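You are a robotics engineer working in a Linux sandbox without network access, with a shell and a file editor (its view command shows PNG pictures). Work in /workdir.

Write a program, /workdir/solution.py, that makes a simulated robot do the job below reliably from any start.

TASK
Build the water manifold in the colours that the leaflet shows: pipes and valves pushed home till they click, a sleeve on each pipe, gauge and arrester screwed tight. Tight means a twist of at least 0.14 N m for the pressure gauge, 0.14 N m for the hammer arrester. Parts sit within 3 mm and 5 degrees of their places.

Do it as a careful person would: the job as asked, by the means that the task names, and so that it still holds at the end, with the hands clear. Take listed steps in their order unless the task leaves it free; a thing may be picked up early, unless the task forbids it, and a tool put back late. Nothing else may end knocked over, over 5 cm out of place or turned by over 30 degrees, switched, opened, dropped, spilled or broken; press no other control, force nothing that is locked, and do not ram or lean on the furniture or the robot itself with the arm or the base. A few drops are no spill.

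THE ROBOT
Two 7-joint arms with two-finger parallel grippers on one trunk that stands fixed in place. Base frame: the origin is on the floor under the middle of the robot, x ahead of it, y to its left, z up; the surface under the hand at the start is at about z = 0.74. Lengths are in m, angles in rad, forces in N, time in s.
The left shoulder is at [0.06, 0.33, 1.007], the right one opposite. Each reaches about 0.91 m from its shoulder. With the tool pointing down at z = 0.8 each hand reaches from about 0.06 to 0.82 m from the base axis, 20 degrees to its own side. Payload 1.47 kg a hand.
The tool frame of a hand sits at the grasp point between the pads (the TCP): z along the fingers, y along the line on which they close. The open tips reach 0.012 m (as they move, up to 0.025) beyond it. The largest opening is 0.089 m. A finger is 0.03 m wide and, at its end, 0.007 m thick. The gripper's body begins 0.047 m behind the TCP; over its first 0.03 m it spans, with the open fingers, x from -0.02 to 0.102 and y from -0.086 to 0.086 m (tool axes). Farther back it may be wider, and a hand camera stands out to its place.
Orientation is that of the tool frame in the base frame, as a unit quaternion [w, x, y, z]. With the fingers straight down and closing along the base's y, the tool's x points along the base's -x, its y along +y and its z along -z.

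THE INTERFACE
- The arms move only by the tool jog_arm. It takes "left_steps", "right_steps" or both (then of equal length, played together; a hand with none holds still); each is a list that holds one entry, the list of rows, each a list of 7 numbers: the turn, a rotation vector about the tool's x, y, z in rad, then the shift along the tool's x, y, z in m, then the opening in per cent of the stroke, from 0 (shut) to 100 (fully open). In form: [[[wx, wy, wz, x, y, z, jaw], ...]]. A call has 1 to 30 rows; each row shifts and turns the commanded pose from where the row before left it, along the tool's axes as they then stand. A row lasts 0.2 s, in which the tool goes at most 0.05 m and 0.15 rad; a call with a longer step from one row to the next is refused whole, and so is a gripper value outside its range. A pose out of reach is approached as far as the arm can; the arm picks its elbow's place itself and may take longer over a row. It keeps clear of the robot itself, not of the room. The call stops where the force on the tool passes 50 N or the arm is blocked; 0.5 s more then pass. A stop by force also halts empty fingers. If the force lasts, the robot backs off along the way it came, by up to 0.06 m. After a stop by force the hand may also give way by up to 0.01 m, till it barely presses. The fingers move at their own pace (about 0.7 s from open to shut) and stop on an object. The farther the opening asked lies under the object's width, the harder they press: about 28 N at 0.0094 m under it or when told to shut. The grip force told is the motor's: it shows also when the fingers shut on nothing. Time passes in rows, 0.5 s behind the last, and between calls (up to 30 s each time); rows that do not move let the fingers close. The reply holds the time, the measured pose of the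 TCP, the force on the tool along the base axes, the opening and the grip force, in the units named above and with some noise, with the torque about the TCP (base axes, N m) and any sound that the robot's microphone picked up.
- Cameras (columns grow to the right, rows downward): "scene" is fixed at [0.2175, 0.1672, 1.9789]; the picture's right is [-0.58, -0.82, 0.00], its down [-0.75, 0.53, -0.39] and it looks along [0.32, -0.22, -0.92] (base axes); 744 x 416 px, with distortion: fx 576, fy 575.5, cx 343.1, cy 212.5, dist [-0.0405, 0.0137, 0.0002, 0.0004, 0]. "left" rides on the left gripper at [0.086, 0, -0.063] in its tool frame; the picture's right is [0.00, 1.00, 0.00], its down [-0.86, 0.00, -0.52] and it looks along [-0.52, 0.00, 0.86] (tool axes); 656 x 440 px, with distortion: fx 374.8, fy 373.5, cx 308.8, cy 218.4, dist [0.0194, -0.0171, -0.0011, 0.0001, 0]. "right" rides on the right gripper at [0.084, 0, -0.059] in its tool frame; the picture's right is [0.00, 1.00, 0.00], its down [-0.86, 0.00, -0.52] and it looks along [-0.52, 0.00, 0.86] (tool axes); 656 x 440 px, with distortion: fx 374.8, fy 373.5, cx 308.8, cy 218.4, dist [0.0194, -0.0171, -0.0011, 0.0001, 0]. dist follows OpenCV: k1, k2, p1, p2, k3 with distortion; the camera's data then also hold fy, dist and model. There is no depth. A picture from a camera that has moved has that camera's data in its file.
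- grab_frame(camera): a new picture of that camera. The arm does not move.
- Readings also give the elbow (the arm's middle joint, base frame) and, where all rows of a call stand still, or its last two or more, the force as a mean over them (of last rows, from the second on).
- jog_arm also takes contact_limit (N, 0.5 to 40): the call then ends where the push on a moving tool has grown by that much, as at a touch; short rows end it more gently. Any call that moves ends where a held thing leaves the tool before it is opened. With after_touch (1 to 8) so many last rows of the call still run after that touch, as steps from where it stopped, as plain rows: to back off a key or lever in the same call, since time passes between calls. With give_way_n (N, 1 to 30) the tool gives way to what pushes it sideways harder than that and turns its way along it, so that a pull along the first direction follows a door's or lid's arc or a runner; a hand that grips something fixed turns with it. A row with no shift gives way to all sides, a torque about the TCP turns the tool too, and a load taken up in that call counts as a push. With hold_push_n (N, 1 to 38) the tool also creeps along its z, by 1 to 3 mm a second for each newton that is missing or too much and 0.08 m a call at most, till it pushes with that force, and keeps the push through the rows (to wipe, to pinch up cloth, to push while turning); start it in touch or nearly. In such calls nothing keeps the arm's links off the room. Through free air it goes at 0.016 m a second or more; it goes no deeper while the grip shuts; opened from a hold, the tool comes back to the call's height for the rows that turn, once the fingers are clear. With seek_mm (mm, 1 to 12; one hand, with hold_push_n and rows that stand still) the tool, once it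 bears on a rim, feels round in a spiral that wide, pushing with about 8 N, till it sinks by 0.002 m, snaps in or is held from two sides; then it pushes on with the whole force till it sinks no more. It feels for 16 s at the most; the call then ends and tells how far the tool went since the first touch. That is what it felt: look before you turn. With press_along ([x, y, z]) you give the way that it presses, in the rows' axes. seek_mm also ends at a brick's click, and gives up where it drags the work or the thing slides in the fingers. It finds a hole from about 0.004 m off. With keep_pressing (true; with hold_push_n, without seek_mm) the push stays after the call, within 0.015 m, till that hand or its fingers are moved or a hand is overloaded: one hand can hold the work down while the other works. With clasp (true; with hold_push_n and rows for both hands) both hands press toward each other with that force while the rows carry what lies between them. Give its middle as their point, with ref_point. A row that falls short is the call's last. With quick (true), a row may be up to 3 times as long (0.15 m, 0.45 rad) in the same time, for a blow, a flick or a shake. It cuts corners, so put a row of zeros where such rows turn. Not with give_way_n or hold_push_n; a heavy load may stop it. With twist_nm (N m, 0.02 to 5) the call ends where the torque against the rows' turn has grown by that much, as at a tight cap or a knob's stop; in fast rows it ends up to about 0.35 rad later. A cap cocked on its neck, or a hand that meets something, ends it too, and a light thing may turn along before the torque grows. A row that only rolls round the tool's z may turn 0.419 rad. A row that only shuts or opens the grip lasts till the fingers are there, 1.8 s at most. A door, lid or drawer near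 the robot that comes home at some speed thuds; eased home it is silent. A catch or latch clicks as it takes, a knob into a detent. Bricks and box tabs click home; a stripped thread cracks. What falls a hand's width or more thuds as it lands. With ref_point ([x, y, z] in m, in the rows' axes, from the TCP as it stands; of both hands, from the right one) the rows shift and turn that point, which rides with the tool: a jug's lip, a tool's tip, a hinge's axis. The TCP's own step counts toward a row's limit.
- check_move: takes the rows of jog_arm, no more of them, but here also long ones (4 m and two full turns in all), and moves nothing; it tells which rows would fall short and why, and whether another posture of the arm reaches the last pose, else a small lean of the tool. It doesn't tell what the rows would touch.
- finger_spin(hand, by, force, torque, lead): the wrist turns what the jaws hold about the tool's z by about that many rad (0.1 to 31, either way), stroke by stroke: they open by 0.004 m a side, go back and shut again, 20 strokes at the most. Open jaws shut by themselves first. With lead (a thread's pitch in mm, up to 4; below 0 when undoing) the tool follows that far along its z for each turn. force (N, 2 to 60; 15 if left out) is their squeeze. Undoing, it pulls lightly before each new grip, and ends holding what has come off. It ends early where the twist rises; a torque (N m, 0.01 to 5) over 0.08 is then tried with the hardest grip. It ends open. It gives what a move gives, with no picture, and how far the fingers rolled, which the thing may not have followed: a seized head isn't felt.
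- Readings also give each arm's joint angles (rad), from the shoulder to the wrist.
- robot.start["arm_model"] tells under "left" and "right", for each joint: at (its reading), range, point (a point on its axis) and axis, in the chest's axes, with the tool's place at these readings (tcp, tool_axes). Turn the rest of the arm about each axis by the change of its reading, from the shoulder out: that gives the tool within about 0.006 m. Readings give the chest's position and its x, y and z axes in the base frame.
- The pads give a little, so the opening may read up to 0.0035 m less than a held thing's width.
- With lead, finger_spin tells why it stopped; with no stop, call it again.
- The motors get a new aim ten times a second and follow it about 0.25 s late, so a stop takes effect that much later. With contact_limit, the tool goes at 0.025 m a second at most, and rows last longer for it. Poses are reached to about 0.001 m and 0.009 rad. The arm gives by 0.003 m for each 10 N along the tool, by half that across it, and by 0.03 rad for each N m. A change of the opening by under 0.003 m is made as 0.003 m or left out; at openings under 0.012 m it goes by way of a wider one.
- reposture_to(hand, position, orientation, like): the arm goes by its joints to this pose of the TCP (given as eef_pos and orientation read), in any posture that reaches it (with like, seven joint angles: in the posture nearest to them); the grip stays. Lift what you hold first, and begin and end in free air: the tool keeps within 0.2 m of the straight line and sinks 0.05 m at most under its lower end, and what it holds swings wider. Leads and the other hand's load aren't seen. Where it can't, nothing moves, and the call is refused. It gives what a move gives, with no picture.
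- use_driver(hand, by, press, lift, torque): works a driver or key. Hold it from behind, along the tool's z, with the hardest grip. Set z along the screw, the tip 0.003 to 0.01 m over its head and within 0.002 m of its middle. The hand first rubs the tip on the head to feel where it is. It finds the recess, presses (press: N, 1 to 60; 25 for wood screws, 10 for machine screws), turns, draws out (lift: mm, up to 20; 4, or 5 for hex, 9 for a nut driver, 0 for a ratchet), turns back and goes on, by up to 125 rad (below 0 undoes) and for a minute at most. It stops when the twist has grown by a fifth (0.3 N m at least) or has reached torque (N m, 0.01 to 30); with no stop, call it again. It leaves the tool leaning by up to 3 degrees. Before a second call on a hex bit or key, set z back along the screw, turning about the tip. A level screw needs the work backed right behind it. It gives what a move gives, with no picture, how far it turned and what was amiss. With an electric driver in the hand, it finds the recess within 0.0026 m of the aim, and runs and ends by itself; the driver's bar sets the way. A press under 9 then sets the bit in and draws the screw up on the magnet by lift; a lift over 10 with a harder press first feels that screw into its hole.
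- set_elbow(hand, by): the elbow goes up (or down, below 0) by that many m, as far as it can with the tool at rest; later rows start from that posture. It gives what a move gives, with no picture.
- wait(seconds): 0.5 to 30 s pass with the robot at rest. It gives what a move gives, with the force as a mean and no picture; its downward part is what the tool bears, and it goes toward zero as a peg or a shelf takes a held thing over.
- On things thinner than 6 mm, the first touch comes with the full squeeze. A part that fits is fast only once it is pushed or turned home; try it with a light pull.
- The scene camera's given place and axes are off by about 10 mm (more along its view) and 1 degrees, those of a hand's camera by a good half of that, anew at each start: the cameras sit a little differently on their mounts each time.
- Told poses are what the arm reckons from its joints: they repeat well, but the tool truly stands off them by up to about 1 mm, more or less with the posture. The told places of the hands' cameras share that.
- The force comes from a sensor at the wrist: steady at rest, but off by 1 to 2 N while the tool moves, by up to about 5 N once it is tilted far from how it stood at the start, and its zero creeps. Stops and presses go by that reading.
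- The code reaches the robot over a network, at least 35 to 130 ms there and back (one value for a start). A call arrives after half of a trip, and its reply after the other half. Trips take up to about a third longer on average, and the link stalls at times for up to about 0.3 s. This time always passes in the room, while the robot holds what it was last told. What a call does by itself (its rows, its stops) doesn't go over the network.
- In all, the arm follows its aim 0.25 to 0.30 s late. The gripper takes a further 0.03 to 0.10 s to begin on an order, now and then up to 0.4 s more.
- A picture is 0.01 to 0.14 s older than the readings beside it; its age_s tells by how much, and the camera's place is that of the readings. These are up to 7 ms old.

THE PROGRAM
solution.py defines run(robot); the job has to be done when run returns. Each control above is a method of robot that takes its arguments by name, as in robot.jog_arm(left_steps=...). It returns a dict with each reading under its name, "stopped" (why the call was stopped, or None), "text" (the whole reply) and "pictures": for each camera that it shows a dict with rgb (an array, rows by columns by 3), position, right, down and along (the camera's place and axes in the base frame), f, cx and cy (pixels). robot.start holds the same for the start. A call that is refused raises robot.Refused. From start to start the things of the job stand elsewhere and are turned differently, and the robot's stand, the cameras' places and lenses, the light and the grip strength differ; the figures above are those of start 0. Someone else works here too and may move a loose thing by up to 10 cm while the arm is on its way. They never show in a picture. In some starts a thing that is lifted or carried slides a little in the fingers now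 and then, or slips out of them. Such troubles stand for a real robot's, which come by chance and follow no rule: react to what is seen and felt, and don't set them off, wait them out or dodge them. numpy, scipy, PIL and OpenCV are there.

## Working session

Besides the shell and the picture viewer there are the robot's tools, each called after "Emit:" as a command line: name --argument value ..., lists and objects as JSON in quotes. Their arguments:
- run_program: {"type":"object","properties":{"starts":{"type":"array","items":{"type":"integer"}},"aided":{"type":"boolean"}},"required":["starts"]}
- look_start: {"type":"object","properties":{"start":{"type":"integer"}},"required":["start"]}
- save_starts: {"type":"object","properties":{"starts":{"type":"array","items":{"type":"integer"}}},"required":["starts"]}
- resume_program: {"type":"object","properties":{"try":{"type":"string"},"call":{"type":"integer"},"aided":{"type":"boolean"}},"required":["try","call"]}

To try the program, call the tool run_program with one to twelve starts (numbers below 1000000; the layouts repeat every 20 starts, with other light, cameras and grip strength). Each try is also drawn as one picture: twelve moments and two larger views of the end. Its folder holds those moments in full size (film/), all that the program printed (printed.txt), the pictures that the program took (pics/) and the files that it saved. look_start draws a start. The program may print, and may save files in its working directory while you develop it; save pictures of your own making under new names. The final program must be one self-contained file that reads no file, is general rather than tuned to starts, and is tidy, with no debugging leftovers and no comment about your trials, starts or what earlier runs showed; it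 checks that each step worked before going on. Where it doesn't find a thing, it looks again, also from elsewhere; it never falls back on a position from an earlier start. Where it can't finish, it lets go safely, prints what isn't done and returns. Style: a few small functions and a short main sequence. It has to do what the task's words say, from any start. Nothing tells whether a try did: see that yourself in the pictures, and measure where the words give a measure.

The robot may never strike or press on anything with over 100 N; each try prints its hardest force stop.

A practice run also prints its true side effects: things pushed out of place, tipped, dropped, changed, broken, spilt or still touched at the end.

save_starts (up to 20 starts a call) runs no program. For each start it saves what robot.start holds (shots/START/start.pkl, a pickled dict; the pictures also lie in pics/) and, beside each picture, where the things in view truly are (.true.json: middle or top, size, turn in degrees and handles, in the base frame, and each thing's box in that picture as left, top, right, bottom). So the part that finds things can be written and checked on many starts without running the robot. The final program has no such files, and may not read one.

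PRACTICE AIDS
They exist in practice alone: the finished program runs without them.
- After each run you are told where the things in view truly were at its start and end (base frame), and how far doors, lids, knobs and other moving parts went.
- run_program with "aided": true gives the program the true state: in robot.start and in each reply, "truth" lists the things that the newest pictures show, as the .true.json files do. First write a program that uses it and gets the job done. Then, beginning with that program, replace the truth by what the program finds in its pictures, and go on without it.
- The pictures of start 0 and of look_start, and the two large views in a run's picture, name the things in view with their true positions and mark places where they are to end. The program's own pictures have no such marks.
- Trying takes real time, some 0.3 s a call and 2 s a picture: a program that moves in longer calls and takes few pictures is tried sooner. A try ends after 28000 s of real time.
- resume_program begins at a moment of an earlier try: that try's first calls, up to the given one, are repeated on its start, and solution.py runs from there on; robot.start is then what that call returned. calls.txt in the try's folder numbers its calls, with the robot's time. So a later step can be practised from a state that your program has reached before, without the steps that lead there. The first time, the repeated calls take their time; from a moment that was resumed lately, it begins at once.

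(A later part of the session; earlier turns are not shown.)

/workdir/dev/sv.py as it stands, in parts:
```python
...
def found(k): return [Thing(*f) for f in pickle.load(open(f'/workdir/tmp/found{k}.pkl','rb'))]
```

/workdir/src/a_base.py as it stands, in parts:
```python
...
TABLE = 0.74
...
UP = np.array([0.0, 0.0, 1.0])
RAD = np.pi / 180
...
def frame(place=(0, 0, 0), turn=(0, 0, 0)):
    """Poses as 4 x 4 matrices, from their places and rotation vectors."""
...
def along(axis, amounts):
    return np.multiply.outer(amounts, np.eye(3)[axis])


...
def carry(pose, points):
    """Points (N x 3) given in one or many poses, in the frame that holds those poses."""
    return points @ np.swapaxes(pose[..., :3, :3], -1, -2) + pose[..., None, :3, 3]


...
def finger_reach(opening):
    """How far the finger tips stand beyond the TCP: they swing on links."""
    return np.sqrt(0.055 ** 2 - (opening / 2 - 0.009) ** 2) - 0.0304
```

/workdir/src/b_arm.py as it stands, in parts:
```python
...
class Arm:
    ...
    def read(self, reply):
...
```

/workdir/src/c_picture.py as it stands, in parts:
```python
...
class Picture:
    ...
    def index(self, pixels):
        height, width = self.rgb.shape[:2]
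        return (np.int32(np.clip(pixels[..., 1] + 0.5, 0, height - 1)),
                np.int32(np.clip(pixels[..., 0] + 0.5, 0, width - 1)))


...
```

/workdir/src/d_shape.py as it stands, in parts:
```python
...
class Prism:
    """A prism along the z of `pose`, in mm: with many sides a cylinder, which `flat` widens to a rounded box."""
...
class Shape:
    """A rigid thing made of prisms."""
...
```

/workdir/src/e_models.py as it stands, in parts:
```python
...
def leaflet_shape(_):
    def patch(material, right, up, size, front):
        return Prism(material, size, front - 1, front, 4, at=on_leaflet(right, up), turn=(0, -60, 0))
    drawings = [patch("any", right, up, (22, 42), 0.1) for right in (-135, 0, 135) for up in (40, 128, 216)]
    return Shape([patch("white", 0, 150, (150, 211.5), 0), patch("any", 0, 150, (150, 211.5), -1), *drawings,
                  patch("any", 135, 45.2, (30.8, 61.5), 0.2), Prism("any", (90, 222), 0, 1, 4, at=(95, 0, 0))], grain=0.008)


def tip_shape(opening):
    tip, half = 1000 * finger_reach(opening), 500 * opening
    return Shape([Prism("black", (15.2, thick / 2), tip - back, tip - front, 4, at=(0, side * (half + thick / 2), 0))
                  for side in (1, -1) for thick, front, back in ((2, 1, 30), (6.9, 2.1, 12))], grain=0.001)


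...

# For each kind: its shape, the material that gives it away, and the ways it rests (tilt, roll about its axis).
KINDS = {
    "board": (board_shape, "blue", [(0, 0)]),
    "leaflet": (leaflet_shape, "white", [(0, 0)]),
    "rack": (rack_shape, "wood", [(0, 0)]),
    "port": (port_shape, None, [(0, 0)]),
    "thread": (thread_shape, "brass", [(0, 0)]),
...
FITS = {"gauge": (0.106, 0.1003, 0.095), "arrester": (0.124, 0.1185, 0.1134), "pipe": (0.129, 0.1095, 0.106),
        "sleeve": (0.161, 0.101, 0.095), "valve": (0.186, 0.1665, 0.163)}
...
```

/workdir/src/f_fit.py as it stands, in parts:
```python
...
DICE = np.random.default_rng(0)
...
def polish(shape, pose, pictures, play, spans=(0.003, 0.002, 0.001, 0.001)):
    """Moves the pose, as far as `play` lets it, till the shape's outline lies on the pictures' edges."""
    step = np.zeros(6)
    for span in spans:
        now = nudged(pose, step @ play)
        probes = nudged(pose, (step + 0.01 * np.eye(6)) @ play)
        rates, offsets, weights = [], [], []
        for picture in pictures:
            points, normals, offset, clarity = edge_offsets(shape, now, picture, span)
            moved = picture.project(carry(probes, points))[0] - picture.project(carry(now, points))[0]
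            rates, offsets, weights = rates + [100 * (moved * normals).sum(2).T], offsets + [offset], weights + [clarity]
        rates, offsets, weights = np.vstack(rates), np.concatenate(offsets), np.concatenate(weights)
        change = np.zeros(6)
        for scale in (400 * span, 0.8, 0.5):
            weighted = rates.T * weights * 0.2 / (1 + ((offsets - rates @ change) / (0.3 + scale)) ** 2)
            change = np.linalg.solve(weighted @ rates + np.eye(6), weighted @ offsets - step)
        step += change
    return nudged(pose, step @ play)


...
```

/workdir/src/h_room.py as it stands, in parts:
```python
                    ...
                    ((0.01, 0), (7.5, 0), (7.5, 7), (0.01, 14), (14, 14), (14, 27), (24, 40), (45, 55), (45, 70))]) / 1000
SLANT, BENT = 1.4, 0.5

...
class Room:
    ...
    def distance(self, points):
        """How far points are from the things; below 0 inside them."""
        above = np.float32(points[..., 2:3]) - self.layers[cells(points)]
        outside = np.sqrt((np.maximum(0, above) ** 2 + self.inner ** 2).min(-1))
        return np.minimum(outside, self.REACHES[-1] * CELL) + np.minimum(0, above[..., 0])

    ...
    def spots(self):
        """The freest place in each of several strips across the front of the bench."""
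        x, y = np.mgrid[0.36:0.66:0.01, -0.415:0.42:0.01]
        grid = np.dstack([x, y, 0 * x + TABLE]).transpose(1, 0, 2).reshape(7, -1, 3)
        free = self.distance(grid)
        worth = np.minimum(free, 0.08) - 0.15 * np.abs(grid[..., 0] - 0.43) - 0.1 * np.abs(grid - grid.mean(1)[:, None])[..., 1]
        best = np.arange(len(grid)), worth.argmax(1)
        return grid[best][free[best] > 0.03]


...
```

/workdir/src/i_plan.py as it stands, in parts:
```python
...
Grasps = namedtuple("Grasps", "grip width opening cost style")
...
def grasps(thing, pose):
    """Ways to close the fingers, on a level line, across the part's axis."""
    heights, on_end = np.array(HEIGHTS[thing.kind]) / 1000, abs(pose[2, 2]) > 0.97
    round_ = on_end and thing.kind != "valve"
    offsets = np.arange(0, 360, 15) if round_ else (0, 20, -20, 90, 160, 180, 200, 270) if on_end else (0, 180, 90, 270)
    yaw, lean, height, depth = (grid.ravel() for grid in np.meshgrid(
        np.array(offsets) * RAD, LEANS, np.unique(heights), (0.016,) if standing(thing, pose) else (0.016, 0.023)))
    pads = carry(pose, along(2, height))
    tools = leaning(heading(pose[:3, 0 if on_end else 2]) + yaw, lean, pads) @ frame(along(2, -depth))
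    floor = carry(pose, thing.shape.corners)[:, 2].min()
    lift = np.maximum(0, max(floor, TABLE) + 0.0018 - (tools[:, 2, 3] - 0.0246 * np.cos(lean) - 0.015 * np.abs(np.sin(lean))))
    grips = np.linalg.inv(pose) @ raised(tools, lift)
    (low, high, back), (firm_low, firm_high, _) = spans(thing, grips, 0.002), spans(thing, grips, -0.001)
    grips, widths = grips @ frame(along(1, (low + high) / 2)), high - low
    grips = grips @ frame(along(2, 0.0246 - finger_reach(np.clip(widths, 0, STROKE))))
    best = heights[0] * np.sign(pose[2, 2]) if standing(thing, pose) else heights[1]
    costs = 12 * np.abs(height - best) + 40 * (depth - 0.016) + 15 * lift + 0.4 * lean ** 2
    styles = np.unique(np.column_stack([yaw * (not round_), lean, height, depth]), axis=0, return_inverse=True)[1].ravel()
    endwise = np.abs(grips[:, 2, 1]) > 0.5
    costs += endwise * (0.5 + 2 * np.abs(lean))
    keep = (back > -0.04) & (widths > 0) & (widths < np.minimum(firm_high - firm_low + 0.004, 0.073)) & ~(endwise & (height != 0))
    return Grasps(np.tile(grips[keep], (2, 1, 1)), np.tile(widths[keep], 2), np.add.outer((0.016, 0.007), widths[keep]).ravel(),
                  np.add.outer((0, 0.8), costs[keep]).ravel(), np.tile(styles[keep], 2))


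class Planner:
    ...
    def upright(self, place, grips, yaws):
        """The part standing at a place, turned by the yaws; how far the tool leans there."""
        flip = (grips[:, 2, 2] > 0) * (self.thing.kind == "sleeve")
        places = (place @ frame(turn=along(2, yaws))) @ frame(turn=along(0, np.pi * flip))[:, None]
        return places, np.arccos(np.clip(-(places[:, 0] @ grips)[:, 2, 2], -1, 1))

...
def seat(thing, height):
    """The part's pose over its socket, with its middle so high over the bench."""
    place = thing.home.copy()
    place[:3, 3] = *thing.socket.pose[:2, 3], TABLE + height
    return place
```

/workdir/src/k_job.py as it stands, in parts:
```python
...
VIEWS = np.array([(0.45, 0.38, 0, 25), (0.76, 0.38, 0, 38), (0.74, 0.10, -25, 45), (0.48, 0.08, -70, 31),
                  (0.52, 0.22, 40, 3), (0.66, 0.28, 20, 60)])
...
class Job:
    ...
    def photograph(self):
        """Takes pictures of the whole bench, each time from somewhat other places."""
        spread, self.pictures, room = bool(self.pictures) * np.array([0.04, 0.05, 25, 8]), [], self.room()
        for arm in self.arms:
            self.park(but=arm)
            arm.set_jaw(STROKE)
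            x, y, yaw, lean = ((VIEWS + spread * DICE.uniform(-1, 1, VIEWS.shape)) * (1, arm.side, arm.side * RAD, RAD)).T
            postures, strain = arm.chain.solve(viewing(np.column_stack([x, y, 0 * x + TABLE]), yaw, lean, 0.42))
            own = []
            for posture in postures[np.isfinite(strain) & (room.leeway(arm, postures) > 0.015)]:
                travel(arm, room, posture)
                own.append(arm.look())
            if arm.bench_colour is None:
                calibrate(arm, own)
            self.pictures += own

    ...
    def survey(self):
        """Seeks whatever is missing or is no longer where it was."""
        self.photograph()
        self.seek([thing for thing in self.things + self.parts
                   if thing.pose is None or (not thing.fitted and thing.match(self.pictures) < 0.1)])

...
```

View /workdir/tmp/m.png

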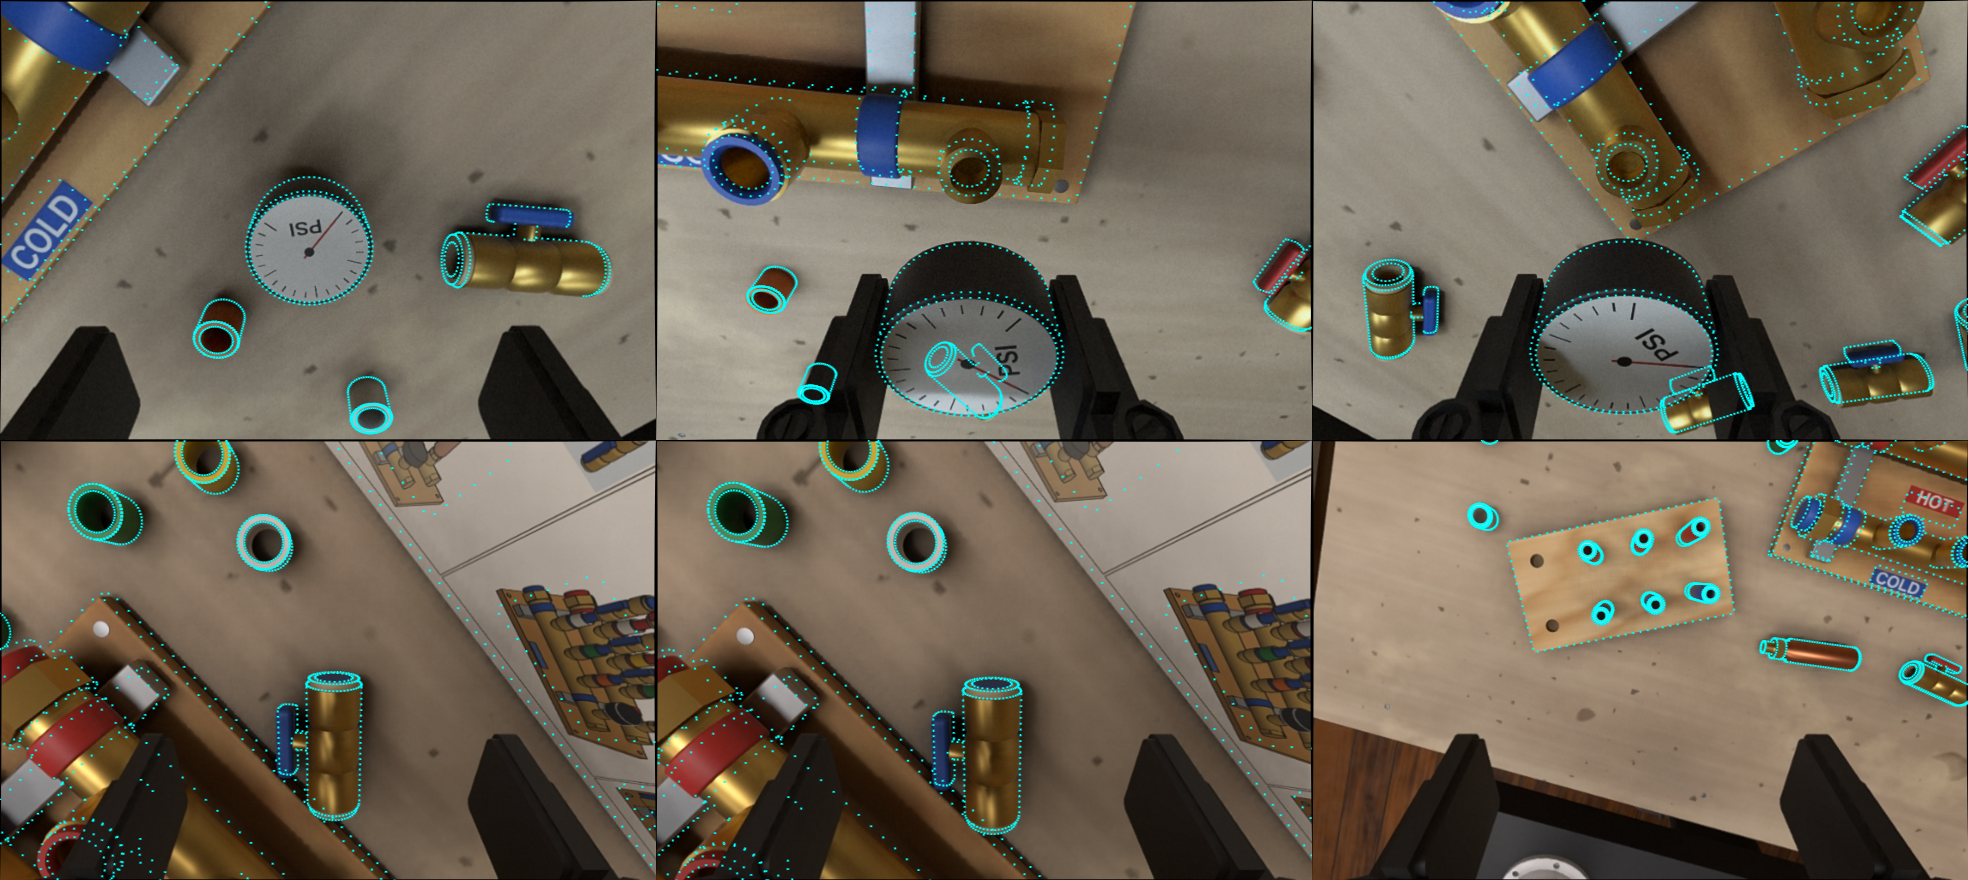

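```bash
cd /workdir/dev; export OMP_NUM_THREADS=1; (python3 kinsim.py "[12,14,15,17,7,2,3,6,8,9]" > ../tmp/k0.txt 2>&1 &  python3 kinsim.py "[10,11,13,16,18,19,0,1,4,5]" > ../tmp/k1.txt 2>&1; wait); cat ../tmp/k0.txt ../tmp/k1.txt | sed -E 's/ [ps][LR]F\([-0-9,]*\)[0-9.]*//g; s/ [lr]-?[0-9]+//g'
```

```text
Still running in the background as job /tmp/bash_jobs.1000/5243efe42549 (pid 6323).
```

```bash
cd /workdir; awk 'length>120 {print FILENAME":"FNR": "$0}' src/*.py; python3 -m pyflakes --version 2>&1 | head -1; cat dev/build.py
```

```text
src/a_base.py:27:     "grey": (185, 260, 0.07, 0.35, 0.15, 3), "black": (-90, 450, -1, 0.45, -1, 0.5), "wood": (20, 52, 0.09, 0.45, 0.4, 3),
src/c_picture.py:137:     return [(np.linalg.inv(camera) @ pose)[:3, 3] for camera, pose in ((picture.told, picture.tool), (picture.camera, tool))]
src/e_models.py:7:     return Shape([Prism(colour, 8, -41.5, 41.5, sharp=False), Prism("any", 6.9, -45, -41.5), Prism("white", 6.9, 44.9, 45),
src/e_models.py:44:     return Shape([Prism("brass", 13, 50, 79, at=at), Prism(colour, 12.5, 79, 84, at=at), Prism("any", 9.5, 83, 84.1, at=at)],
src/e_models.py:80:                   patch("any", 135, 45.2, (30.8, 61.5), 0.2), Prism("any", (90, 222), 0, 1, 4, at=(95, 0, 0))], grain=0.008)
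src/e_models.py:92:                   for side in (1, -1) for thick, front, back in ((7.5, 0, 14), (14, 14, 40), (24, 40, 55), (45, 55, 75))],
src/f_fit.py:81:             rates, offsets, weights = rates + [100 * (moved * normals).sum(2).T], offsets + [offset], weights + [clarity]
src/g_things.py:39:         self.rests = np.array([frame(turn=(tilt * RAD, 0, 0)) @ frame(turn=roll * RAD * UP) for tilt, roll in KINDS[kind][2]])
src/g_things.py:110:     poses = frame(turn=along(2, yaws)) @ DICE.choice(thing.rests, count) @ frame(turn=DICE.normal(0, tumble, (count, 3)))
src/h_room.py:6: PALM = np.array([*[(x, y, -55, 13) for x in (-12, 12) for y in (-40, -20, 0, 20, 40)], (0, -30, -80, 32), (0, 30, -80, 32),
src/h_room.py:10:                     ((0.01, 0), (7.5, 0), (7.5, 7), (0.01, 14), (14, 14), (14, 27), (24, 40), (45, 55), (45, 70))]) / 1000
src/h_room.py:38:             heights = cv2.dilate(heights, cv2.getStructuringElement((cv2.MORPH_CROSS, cv2.MORPH_RECT)[reach % 2], (3, 3)))
src/h_room.py:95:         worth = np.minimum(free, 0.08) - 0.15 * np.abs(grid[..., 0] - 0.43) - 0.1 * np.abs(grid - grid.mean(1)[:, None])[..., 1]
src/h_room.py:101:     """The lowest pose over the tool's where the hand is free, and its posture; straight over it where the arm reaches."""
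src/i_plan.py:37:     lift = np.maximum(0, max(floor, TABLE) + 0.0018 - (tools[:, 2, 3] - 0.0246 * np.cos(lean) - 0.015 * np.abs(np.sin(lean))))
src/i_plan.py:44:     styles = np.unique(np.column_stack([yaw * (not round_), lean, height, depth]), axis=0, return_inverse=True)[1].ravel()
src/i_plan.py:47:     keep = (back > -0.04) & (widths > 0) & (widths < np.minimum(firm_high - firm_low + 0.004, 0.073)) & ~(endwise & (height != 0))
src/i_plan.py:48:     return Grasps(np.tile(grips[keep], (2, 1, 1)), np.tile(widths[keep], 2), np.add.outer((0.016, 0.007), widths[keep]).ravel(),
src/i_plan.py:99:                     best = Move(costs[k], arm, options.grip[g], options.width[g], options.opening[g], joints[g], puts[k],
src/i_plan.py:111:         places, lean = self.upright(seat(self.thing, FITS[kind][1]), grips, np.arange(0, 1 if kind == "valve" else 360, 20) * RAD)
src/i_plan.py:130:         """The first move of the best way, with at most so many stops on the bench; its cost is that of the whole way."""
src/k_job.py:98:             x, y, yaw, lean = ((VIEWS + spread * DICE.uniform(-1, 1, VIEWS.shape)) * (1, arm.side, arm.side * RAD, RAD)).T
python3.13: No module named pyflakes
import sys,glob
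src=''.join(open(f).read() for f in sorted(glob.glob('/workdir/src/*.py')))
for t in sys.argv[1:]: src+='\n'+open(f'/workdir/dev/{t}.py').read()
open('/workdir/solution.py','w').write(src)
```

```bash
cd /workdir; cat > dev/sub.py <<'E'
def sub(f,*pairs):
    s=open('/workdir/'+f).read()
    for a,b in pairs:
        assert s.count(a)==1,(f,s.count(a),a); s=s.replace(a,b)
    open('/workdir/'+f,'w').write(s)
E
cd dev; python3 - <<'E'
from sub import sub
sub('src/a_base.py',(''' "wood": (20, 52, 0.09, 0.45, 0.4, 3),
    "shade"''','''
    "wood": (20, 52, 0.09, 0.45, 0.4, 3), "shade"'''))
sub('src/c_picture.py',('''    return [(np.linalg.inv(camera) @ pose)[:3, 3] for camera, pose in ((picture.told, picture.tool), (picture.camera, tool))]''',
'''    return (np.linalg.inv(picture.told) @ picture.tool)[:3, 3], (np.linalg.inv(picture.camera) @ tool)[:3, 3]'''))
sub('src/e_models.py',
('''Prism("any", 6.9, -45, -41.5), Prism("white", 6.9, 44.9, 45),
                  Prism("any", 4.7''','''Prism("any", 6.9, -45, -41.5),
                  Prism("white", 6.9, 44.9, 45), Prism("any", 4.7'''),
(''' Prism("any", 9.5, 83, 84.1, at=at)],
                 grain=0.002)''','''
                  Prism("any", 9.5, 83, 84.1, at=at)], grain=0.002)'''),
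('''    return Shape([patch("white", 0, 150, (150, 211.5), 0), patch("any", 0, 150, (150, 211.5), -1), *drawings,
                  patch("any", 135, 45.2, (30.8, 61.5), 0.2), Prism("any", (90, 222), 0, 1, 4, at=(95, 0, 0))], grain=0.008)''',
'''    foot = Prism("any", (90, 222), 0, 1, 4, at=(95, 0, 0))
    return Shape([patch("white", 0, 150, (150, 211.5), 0), patch("any", 0, 150, (150, 211.5), -1), *drawings,
                  patch("any", 135, 45.2, (30.8, 61.5), 0.2), foot], grain=0.008)'''))
s=open('/workdir/src/e_models.py').read()
a=s.index('def tip_shape'); b=s.index('# For each kind: its shape')
s=s[:a]+'''def jaws_shape(opening, half_width, slabs, grain):
    """Both fingers, from slabs given by their thickness and by how far behind the tip they begin and end."""
    tip, half = 1000 * finger_reach(opening), 500 * opening
    return Shape([Prism("black", (half_width, thick / 2), tip - back, tip - front, 4, (0, side * (half + thick / 2), 0))
                  for side in (1, -1) for thick, front, back in slabs], grain)


def tip_shape(opening):
    return jaws_shape(opening, 15.2, ((2, 1, 30), (6.9, 2.1, 12)), 0.001)


def finger_shape(opening):
    return jaws_shape(opening, 15.5, ((7.5, 0, 14), (14, 14, 40), (24, 40, 55), (45, 55, 75)), 0.004)


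'''+s[b:]
open('/workdir/src/e_models.py','w').write(s)
sub('src/f_fit.py',('''        rates, offsets, weights = [], [], []
''','''        found = []
'''),('''            rates, offsets, weights = rates + [100 * (moved * normals).sum(2).T], offsets + [offset], weights + [clarity]
        rates, offsets, weights = np.vstack(rates), np.concatenate(offsets), np.concatenate(weights)
''','''            found.append((100 * (moved * normals).sum(2).T, offset, clarity))
        rates, offsets, weights = map(np.concatenate, zip(*found))
'''))
sub('src/g_things.py',('''        self.rests = np.array([frame(turn=(tilt * RAD, 0, 0)) @ frame(turn=roll * RAD * UP) for tilt, roll in KINDS[kind][2]])
''','''        tilts, rolls = np.transpose(KINDS[kind][2]) * RAD
        self.rests = frame(turn=along(0, tilts)) @ frame(turn=along(2, rolls))
'''),('''    poses = frame(turn=along(2, yaws)) @ DICE.choice(thing.rests, count) @ frame(turn=DICE.normal(0, tumble, (count, 3)))
''','''    rests = DICE.choice(thing.rests, count) @ frame(turn=DICE.normal(0, tumble, (count, 3)))
    poses = frame(turn=along(2, yaws)) @ rests
'''))
s=open('/workdir/src/h_room.py').read()
a=s.index('PALM = '); b=s.index('SLANT, BENT')
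s=s[:a]+'''PALM = np.array([*[(x, y, -55, 13) for x in (-12, 12) for y in (-40, -20, 0, 20, 40)],
                 (0, -30, -80, 32), (0, 30, -80, 32), (0, -15, -112, 46), (0, 15, -112, 46), (0, 0, -155, 50),
                 (0, 0, -200, 50), (0, 0, -250, 55), (90, 0, -78, 32), (60, 0, -115, 22)]) / 1000
FINGERS = np.array([(x, side * out, back, 1) for side in (1, -1) for x in (-15, -7.5, 0, 7.5, 15)
                    for out, back in ((0.01, 0), (7.5, 0), (7.5, 7), (0.01, 14), (14, 14), (14, 27), (24, 40),
                                      (45, 55), (45, 70))]) / 1000
'''+s[b:]
open('/workdir/src/h_room.py','w').write(s)
sub('src/h_room.py',('''            heights = cv2.dilate(heights, cv2.getStructuringElement((cv2.MORPH_CROSS, cv2.MORPH_RECT)[reach % 2], (3, 3)))
''','''            brush = cv2.getStructuringElement(cv2.MORPH_RECT if reach % 2 else cv2.MORPH_CROSS, (3, 3))
            heights = cv2.dilate(heights, brush)
'''),('''        free = self.distance(grid)
''','''        free, aside = self.distance(grid), np.abs(grid - grid.mean(1)[:, None])[..., 1]
'''),('0.1 * np.abs(grid - grid.mean(1)[:, None])[..., 1]','0.1 * aside'),
('''"""The lowest pose over the tool's where the hand is free, and its posture; straight over it where the arm reaches."""''','''"""The lowest pose over the tool's where the hand is free, and its posture."""'''))
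sub('src/i_plan.py',('''    floor = carry(pose, thing.shape.corners)[:, 2].min()
    lift = np.maximum(0, max(floor, TABLE) + 0.0018 - (tools[:, 2, 3] - 0.0246 * np.cos(lean) - 0.015 * np.abs(np.sin(lean))))
''','''    floor = max(carry(pose, thing.shape.corners)[:, 2].min(), TABLE)
    tips = tools[:, 2, 3] - 0.0246 * np.cos(lean) - 0.015 * np.abs(np.sin(lean))
    lift = np.maximum(0, floor + 0.0018 - tips)
'''),('''    styles = np.unique(np.column_stack([yaw * (not round_), lean, height, depth]), axis=0, return_inverse=True)[1].ravel()
''','''    styles = np.unique([yaw * (not round_), lean, height, depth], axis=1, return_inverse=True)[1].ravel()
'''),('''    keep = (back > -0.04) & (widths > 0) & (widths < np.minimum(firm_high - firm_low + 0.004, 0.073)) & ~(endwise & (height != 0))
    return Grasps(np.tile(grips[keep], (2, 1, 1)), np.tile(widths[keep], 2), np.add.outer((0.016, 0.007), widths[keep]).ravel(),
                  np.add.outer((0, 0.8), costs[keep]).ravel(), np.tile(styles[keep], 2))
''','''    firm = (widths > 0) & (widths < np.minimum(firm_high - firm_low + 0.004, 0.073)) & ~(endwise & (height != 0))
    keep = np.flatnonzero(firm & (back > -0.04))
    keep, tight = np.tile(keep, 2), np.repeat((0, 1), len(keep))
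    return Grasps(grips[keep], widths[keep], widths[keep] + 0.016 - 0.009 * tight, costs[keep] + 0.8 * tight, styles[keep])
'''.replace('''    return Grasps(grips[keep], widths[keep], widths[keep] + 0.016 - 0.009 * tight, costs[keep] + 0.8 * tight, styles[keep])
''','''    openings = widths[keep] + np.where(tight, 0.007, 0.016)
    return Grasps(grips[keep], widths[keep], openings, costs[keep] + 0.8 * tight, styles[keep])
''')),('''options.opening[g], joints[g], puts[k],
                                places[k], final)''','''options.opening[g], joints[g],
                                puts[k], places[k], final)'''),
('''        places, lean = self.upright(seat(self.thing, FITS[kind][1]), grips, np.arange(0, 1 if kind == "valve" else 360, 20) * RAD)
''','''        yaws = np.arange(0, 1 if kind == "valve" else 360, 20) * RAD
        places, lean = self.upright(seat(self.thing, FITS[kind][1]), grips, yaws)
'''),('''with at most so many stops on the bench; its cost is that of the whole way."""''','''with at most so many stops on the bench, at the whole way's cost."""'''))
sub('src/k_job.py',('''            x, y, yaw, lean = ((VIEWS + spread * DICE.uniform(-1, 1, VIEWS.shape)) * (1, arm.side, arm.side * RAD, RAD)).T
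''','''            views = VIEWS + scatter * DICE.uniform(-1, 1, VIEWS.shape)
            x, y, yaw, lean = (views * (1, arm.side, arm.side * RAD, RAD)).T
'''),('spread, self.pictures, room =','scatter, self.pictures, room ='))
E
cd ..; awk 'length>120 {print FILENAME":"FNR": "$0}' src/*.py; cat tmp/k0.txt tmp/k1.txt | sed -E 's/ [ps][LR]F\([-0-9,]*\)[0-9.]*//g; s/ [lr]-?[0-9]+//g'
```

```text
12 EX [6.8  0.68 1.35] 89s calls 602 leeway [12. 27.] short [] gLS(45,-45)2.7 gRF(0,0)0.0 aLL(20,20)3.4 aRS(-30,60)1.9 aRF(0,0)0.0 vRS(-30,60)2.5 vLF(0,0)0.3 vRS(-30,60)2.5 vLF(0,0)0.4 vRS(-30,60)2.5 vLF(10,10)0.6 vLS(-30,60)2.3 vRF(-10,-10)0.4 vRS(-30,60)2.5 vLF(0,0)0.4 vRS(-30,60)2.5 vLF(0,0)0.6 **The manifold is built.**
14 EX [6.6  0.41 0.81] 93s calls 614 leeway [11. 27.] short [] gLF(0,0)0.1 aLL(-10,-10)5.5 aLS(-30,60)2.0 aRF(0,0)0.2 vRS(45,-45)2.5 vLF(0,0)0.4 vRL(-10,-10)3.9 vLS(-30,60)2.5 vLF(0,0)0.6 vRS(-30,60)2.5 vLF(10,10)0.7 vRS(-30,60)2.3 vLF(0,0)0.3 vRL(0,0)3.6 vRS(-30,60)2.2 vLF(0,0)0.4 vRS(-30,60)2.4 vLF(0,0)0.4 **The manifold is built.**
15 EX [7.86 0.57 1.04] 104s calls 656 leeway [12. 27.] short [] DRAW[0.02 0.02 0.  ] vLL(30,31)4.6 gLF(0,0)0.0 aRS(45,-45)2.2 aRF(0,0)0.1 vLS(-30,60)2.3 vLF(0,0)0.4 vRS(-30,60)2.6 vLF(0,0)0.4 vRL(0,0)3.6 vRS(-30,60)2.4 vLF(10,10)0.6 vLS(-30,60)2.1 vRF(-10,-10)0.4 vRL(-30,-30)4.2 vLS(-30,60)2.3 vRF(0,0)0.5 vRL(0,0)4.3 vLS(45,-45)2.3 vRF(0,0)0.4 **The manifold is built.**
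17 EX [7.22 0.4  0.78] 104s calls 633 leeway [13. 27.] short [] gLS(20,20)1.5 gRF(0,0)0.0 aLL(0,0)3.2 aLS(45,-45)1.9 aRF(0,0)0.0 vRS(45,-45)2.2 vLF(0,0)0.3 vRS(45,-45)2.4 vLF(0,0)0.5 vRL(0,0)3.8 vRS(-30,60)2.5 vLF(-10,-10)0.7 vLS(45,-45)2.3 vLF(0,0)0.3 vRL(0,0)3.5 vRS(-30,60)2.2 vLF(0,0)0.4 vRS(-30,60)2.5 vLF(-10,-10)0.6 **The manifold is built.**
7 EX [7.4  0.35 0.76] 121s calls 676 leeway [13. 27.] short [] gLS(0,0)1.3 gRF(0,0)0.0 aLS(45,-45)3.0 aRF(0,0)0.6 vRL(10,10)3.6 vRS(-30,60)2.3 vLF(10,10)0.5 vRL(0,0)4.0 vLS(-30,60)2.7 vRF(-20,-20)0.9 vRL(0,0)3.9 vRS(-30,60)2.6 vRF(10,10)0.8 vLL(-30,-30)4.5 vRS(-30,60)2.2 vLF(0,0)0.3 vRL(10,0)4.4 vLS(45,-45)2.3 vRF(0,0)0.4 vRS(45,-45)2.3 vRF(0,0)0.5 **The manifold is built.**
2 EX [7.05 0.45 0.82] 100s calls 637 leeway [12. 27.] short [] gRL(-30,60)3.6 gRS(-30,60)1.8 gRF(0,0)0.0 aLL(-10,-10)3.1 aLS(-30,60)1.8 aRF(0,0)0.0 vRS(-30,60)2.3 vLF(10,10)0.4 vRS(-30,60)2.4 vLF(10,10)0.6 vRL(45,45)4.3 vRS(-30,60)2.4 vRF(0,0)0.6 vRS(-30,60)2.4 vLF(0,0)0.3 vRS(-30,60)2.8 vLF(0,0)0.4 vRS(30,-60)3.9 vRF(0,0)0.4 **The manifold is built.**
3 EX [7.61 0.66 1.33] 93s calls 655 leeway [12. 27.] short [] sRS(10,10)1.7 gLS(10,10)1.4 gRF(0,0)0.0 aLL(30,30)4.6 aLS(45,-45)1.9 aRF(0,0)0.1 vRL(0,0)3.7 vRS(45,-45)2.3 vLF(-10,-10)0.5 vRS(-30,60)2.7 vLF(10,10)0.6 vRS(30,-60)5.1 vRF(10,10)0.6 vLS(-30,60)2.5 vLF(0,0)0.3 vRS(-30,60)2.8 vLF(0,0)0.5 vRL(0,0)3.6 vRS(-30,60)2.3 vLF(0,0)0.5 **The manifold is built.**
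6 EX [6.75 0.38 0.75] 97s calls 639 leeway [14. 27.] short [] DRAW[0.12  0.    0.  ] aRL(10,10)3.2 vRL(20,20)3.7 gLF(0,0)0.3 aRS(-30,60)1.9 aRF(0,0)0.0 vRS(-30,60)2.2 vLF(0,0)0.3 vLL(-10,-10)3.8 vLS(45,-45)2.4 vLF(10,10)0.6 vRS(-30,60)2.9 vRF(0,0)0.6 vRS(-30,60)2.2 vLF(0,0)0.3 vRS(-30,60)2.5 vLF(0,0)0.4 vRS(-30,60)2.7 vLF(0,0)0.4 **The manifold is built.**
8 EX [6.96 0.71 1.35] 63s calls 588 leeway [ 6. 18.] short [] sLS(10,10)1.8 gLF(0,0)0.1 aLS(30,-60)2.4 aRF(0,0)0.0 vRS(-30,60)2.3 vLF(0,0)0.3 vRS(-30,64)2.6 vLF(0,0)0.6 vRS(-30,60)2.6 vLF(10,10)0.6 vLS(-30,60)2.4 vRF(-10,-10)0.4 vRS(-30,60)2.3 vLF(0,0)0.4 vRS(-30,60)2.3 vLF(0,0)0.4 **The manifold is built.**
9 EX [6.52 0.39 0.83] 74s calls 607 leeway [14. 18.] short [] vRL(30,30)4.3 gLF(0,0)0.3 aLS(-30,60)3.6 aRF(0,0)0.0 sLS(45,45)3.2 vRS(-30,60)2.1 vLF(0,0)0.3 vLS(45,-45)2.3 vLF(0,0)0.4 vRS(45,-45)2.5 vLF(-10,-10)0.7 vRS(45,-45)2.4 vLF(0,0)0.3 vRS(-30,60)2.3 vLF(0,0)0.4 vRS(-30,60)2.3 vLF(0,0)0.4 **The manifold is built.**
10 EX [7.62 0.35 0.72] 126s calls 655 leeway [14. 27.] short [] sLS(10,10)3.7 gLS(10,10)1.3 gRF(0,0)0.0 aLL(-30,-30)5.4 aLS(-30,60)1.9 aRF(0,0)0.0 vRL(10,10)3.7 vRS(-30,60)2.3 vLF(10,10)0.4 vRS(-30,60)2.8 vLF(10,10)0.6 vRS(-30,60)3.1 vRF(0,0)0.6 vRS(-30,60)2.9 vLF(0,0)0.3 vRL(0,0)3.5 vRS(-30,60)2.3 vLF(0,0)0.4 vRL(-20,-20)3.9 vRS(45,-45)2.4 vRF(0,0)0.5 **The manifold is built.**
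11 EX [5.98 0.34 0.73] 69s calls 598 leeway [13. 27.] short [] gLF(0,0)0.1 aLL(-20,-20)3.6 aRS(-30,60)1.9 aRF(0,0)0.0 vRS(-30,60)2.4 vLF(0,0)0.3 vRS(45,-45)2.7 vLF(-10,-10)0.7 vRS(-30,60)2.4 vLF(10,10)0.6 vLS(45,-45)2.4 vLF(0,0)0.3 vRS(-30,60)2.3 vLF(0,0)0.4 vRS(-30,60)2.4 vLF(0,0)0.4 **The manifold is built.**
13 EX [6.92 0.48 1.  ] 82s calls 627 leeway [14. 27.] short [] vRL(20,20)4.1 gLS(20,20)1.5 gLF(0,0)0.1 aLS(-30,60)2.3 aRF(0,0)0.3 vRS(-30,60)2.2 vLF(0,0)0.3 vRL(0,0)3.7 vRS(-30,60)2.5 vLF(10,10)0.6 vRS(-30,60)2.5 vLF(10,10)0.6 vRS(-30,60)2.2 vLF(0,0)0.3 vRS(-30,60)2.9 vLF(0,0)0.4 vLS(60,-30)2.5 vLF(0,0)0.5 **The manifold is built.**
16 EX [6.57 0.51 0.94] 74s calls 596 leeway [13. 27.] short [] gRF(0,0)0.4 aLS(-30,60)2.3 aRF(0,0)0.0 vRS(-30,60)2.5 vLF(0,0)0.3 vRS(-30,60)2.8 vLF(10,10)0.6 vRS(-30,60)2.5 vLF(10,10)0.6 vRS(-30,60)2.5 vLF(0,0)0.3 vRL(-20,-20)3.7 vLS(-30,60)2.3 vRF(0,0)0.5 vRS(-30,60)2.5 vLF(0,0)0.4 **The manifold is built.**
18 EX [7.56 0.38 1.  ] 97s calls 624 leeway [11. 27.] short [] gRF(0,0)1.3 aLL(0,0)3.1 aLS(45,-45)1.9 aRF(0,0)0.0 vRL(-10,-10)3.7 vRS(45,-45)2.3 vLF(-10,-10)0.4 vRS(-30,62)2.7 vLF(10,10)0.6 vRL(-20,-20)4.0 vLS(-30,60)2.5 vRF(0,0)0.6 vRS(-30,60)2.2 vRF(0,0)0.3 vRS(-30,60)2.3 vLF(0,0)0.4 vRS(-30,60)2.3 vLF(0,0)0.5 **The manifold is built.**
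19 EX [8.4  0.77 1.12] 102s calls 636 leeway [14. 27.] short [] gLS(-10,42)1.7 gRF(0,0)0.0 aLL(0,0)3.2 aRS(-30,60)1.9 aRF(0,0)0.1 vRL(0,0)4.2 vRS(45,-45)2.3 vRF(10,10)0.5 vRL(0,0)3.7 vRS(-30,60)2.4 vRF(0,0)0.6 vRS(60,-30)2.5 vRF(0,0)0.5 vRS(-30,60)2.2 vRF(0,0)0.3 vRL(0,0)4.6 vLS(45,-45)2.3 vLF(0,0)0.5 vRS(-30,60)2.4 vRF(0,0)0.6 **The manifold is built.**
0 EX [8.56 0.48 1.01] 92s calls 604 leeway [14. 27.] short [] gLS(10,10)1.3 gRF(0,0)0.0 aLS(-30,60)3.9 aRF(0,0)0.0 vRL(10,10)4.0 vRS(-30,60)2.3 vRF(0,0)0.4 vRS(-30,60)2.7 vRF(0,0)0.6 vRL(0,0)3.8 vRS(-30,60)2.4 vRF(0,0)0.6 vRS(-30,60)2.3 vRF(0,0)0.3 vRS(-30,60)2.5 vRF(0,0)0.6 vRS(-30,60)2.6 vRF(0,0)0.6 **The manifold is built.**
1 EX [6.65 0.76 1.48] 82s calls 574 leeway [12. 27.] short [] vRL(10,0)4.3 gRF(0,0)0.1 aLS(30,-60)2.2 aRF(0,0)0.0 vRS(-30,60)2.7 vRF(-10,-10)0.4 vRL(0,0)3.7 vRS(-30,60)2.4 vRF(0,0)0.6 vRS(-30,60)2.5 vRF(0,0)0.6 vLS(45,-45)2.1 vLF(0,0)0.3 vLS(-30,60)2.5 vLF(0,0)0.6 vRF(-10,-10)0.8 **The manifold is built.**
4 EX [7.74 0.36 0.74] 100s calls 635 leeway [14. 27.] short [] sLS(20,20)2.0 vLL(20,0)6.0 gRF(0,0)0.1 aLS(45,-45)2.0 aRF(0,0)0.0 vRS(-30,60)2.2 vLF(10,10)0.4 vRL(0,0)3.8 vRS(-30,60)2.4 vLF(10,10)0.6 vRS(45,-45)2.8 vRF(0,0)0.6 vRL(-10,-10)3.5 vRS(45,-45)2.1 vLF(0,0)0.3 vRS(-30,60)2.5 vLF(0,0)0.4 vRS(-30,60)2.4 vLF(0,0)0.5 **The manifold is built.**
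5 EX [5.21 0.46 0.86] 83s calls 617 leeway [14. 15.] short [] sLS(10,10)1.9 gLL(-30,60)4.1 gRS(-30,60)2.1 gRF(0,0)0.3 aLS(45,-45)2.6 aRF(0,0)0.2 vLL(10,10)5.4 vRS(-30,60)2.2 vLF(0,0)0.3 vLS(-30,60)2.5 vLF(0,0)0.6 vRS(-30,60)2.4 vLF(10,10)0.6 vRS(-30,60)2.3 vLF(0,0)0.3 vRS(-30,60)2.4 vLF(0,0)0.4 vRS(-30,60)2.4 **blue valve: there is no free way** lost blue valve
```

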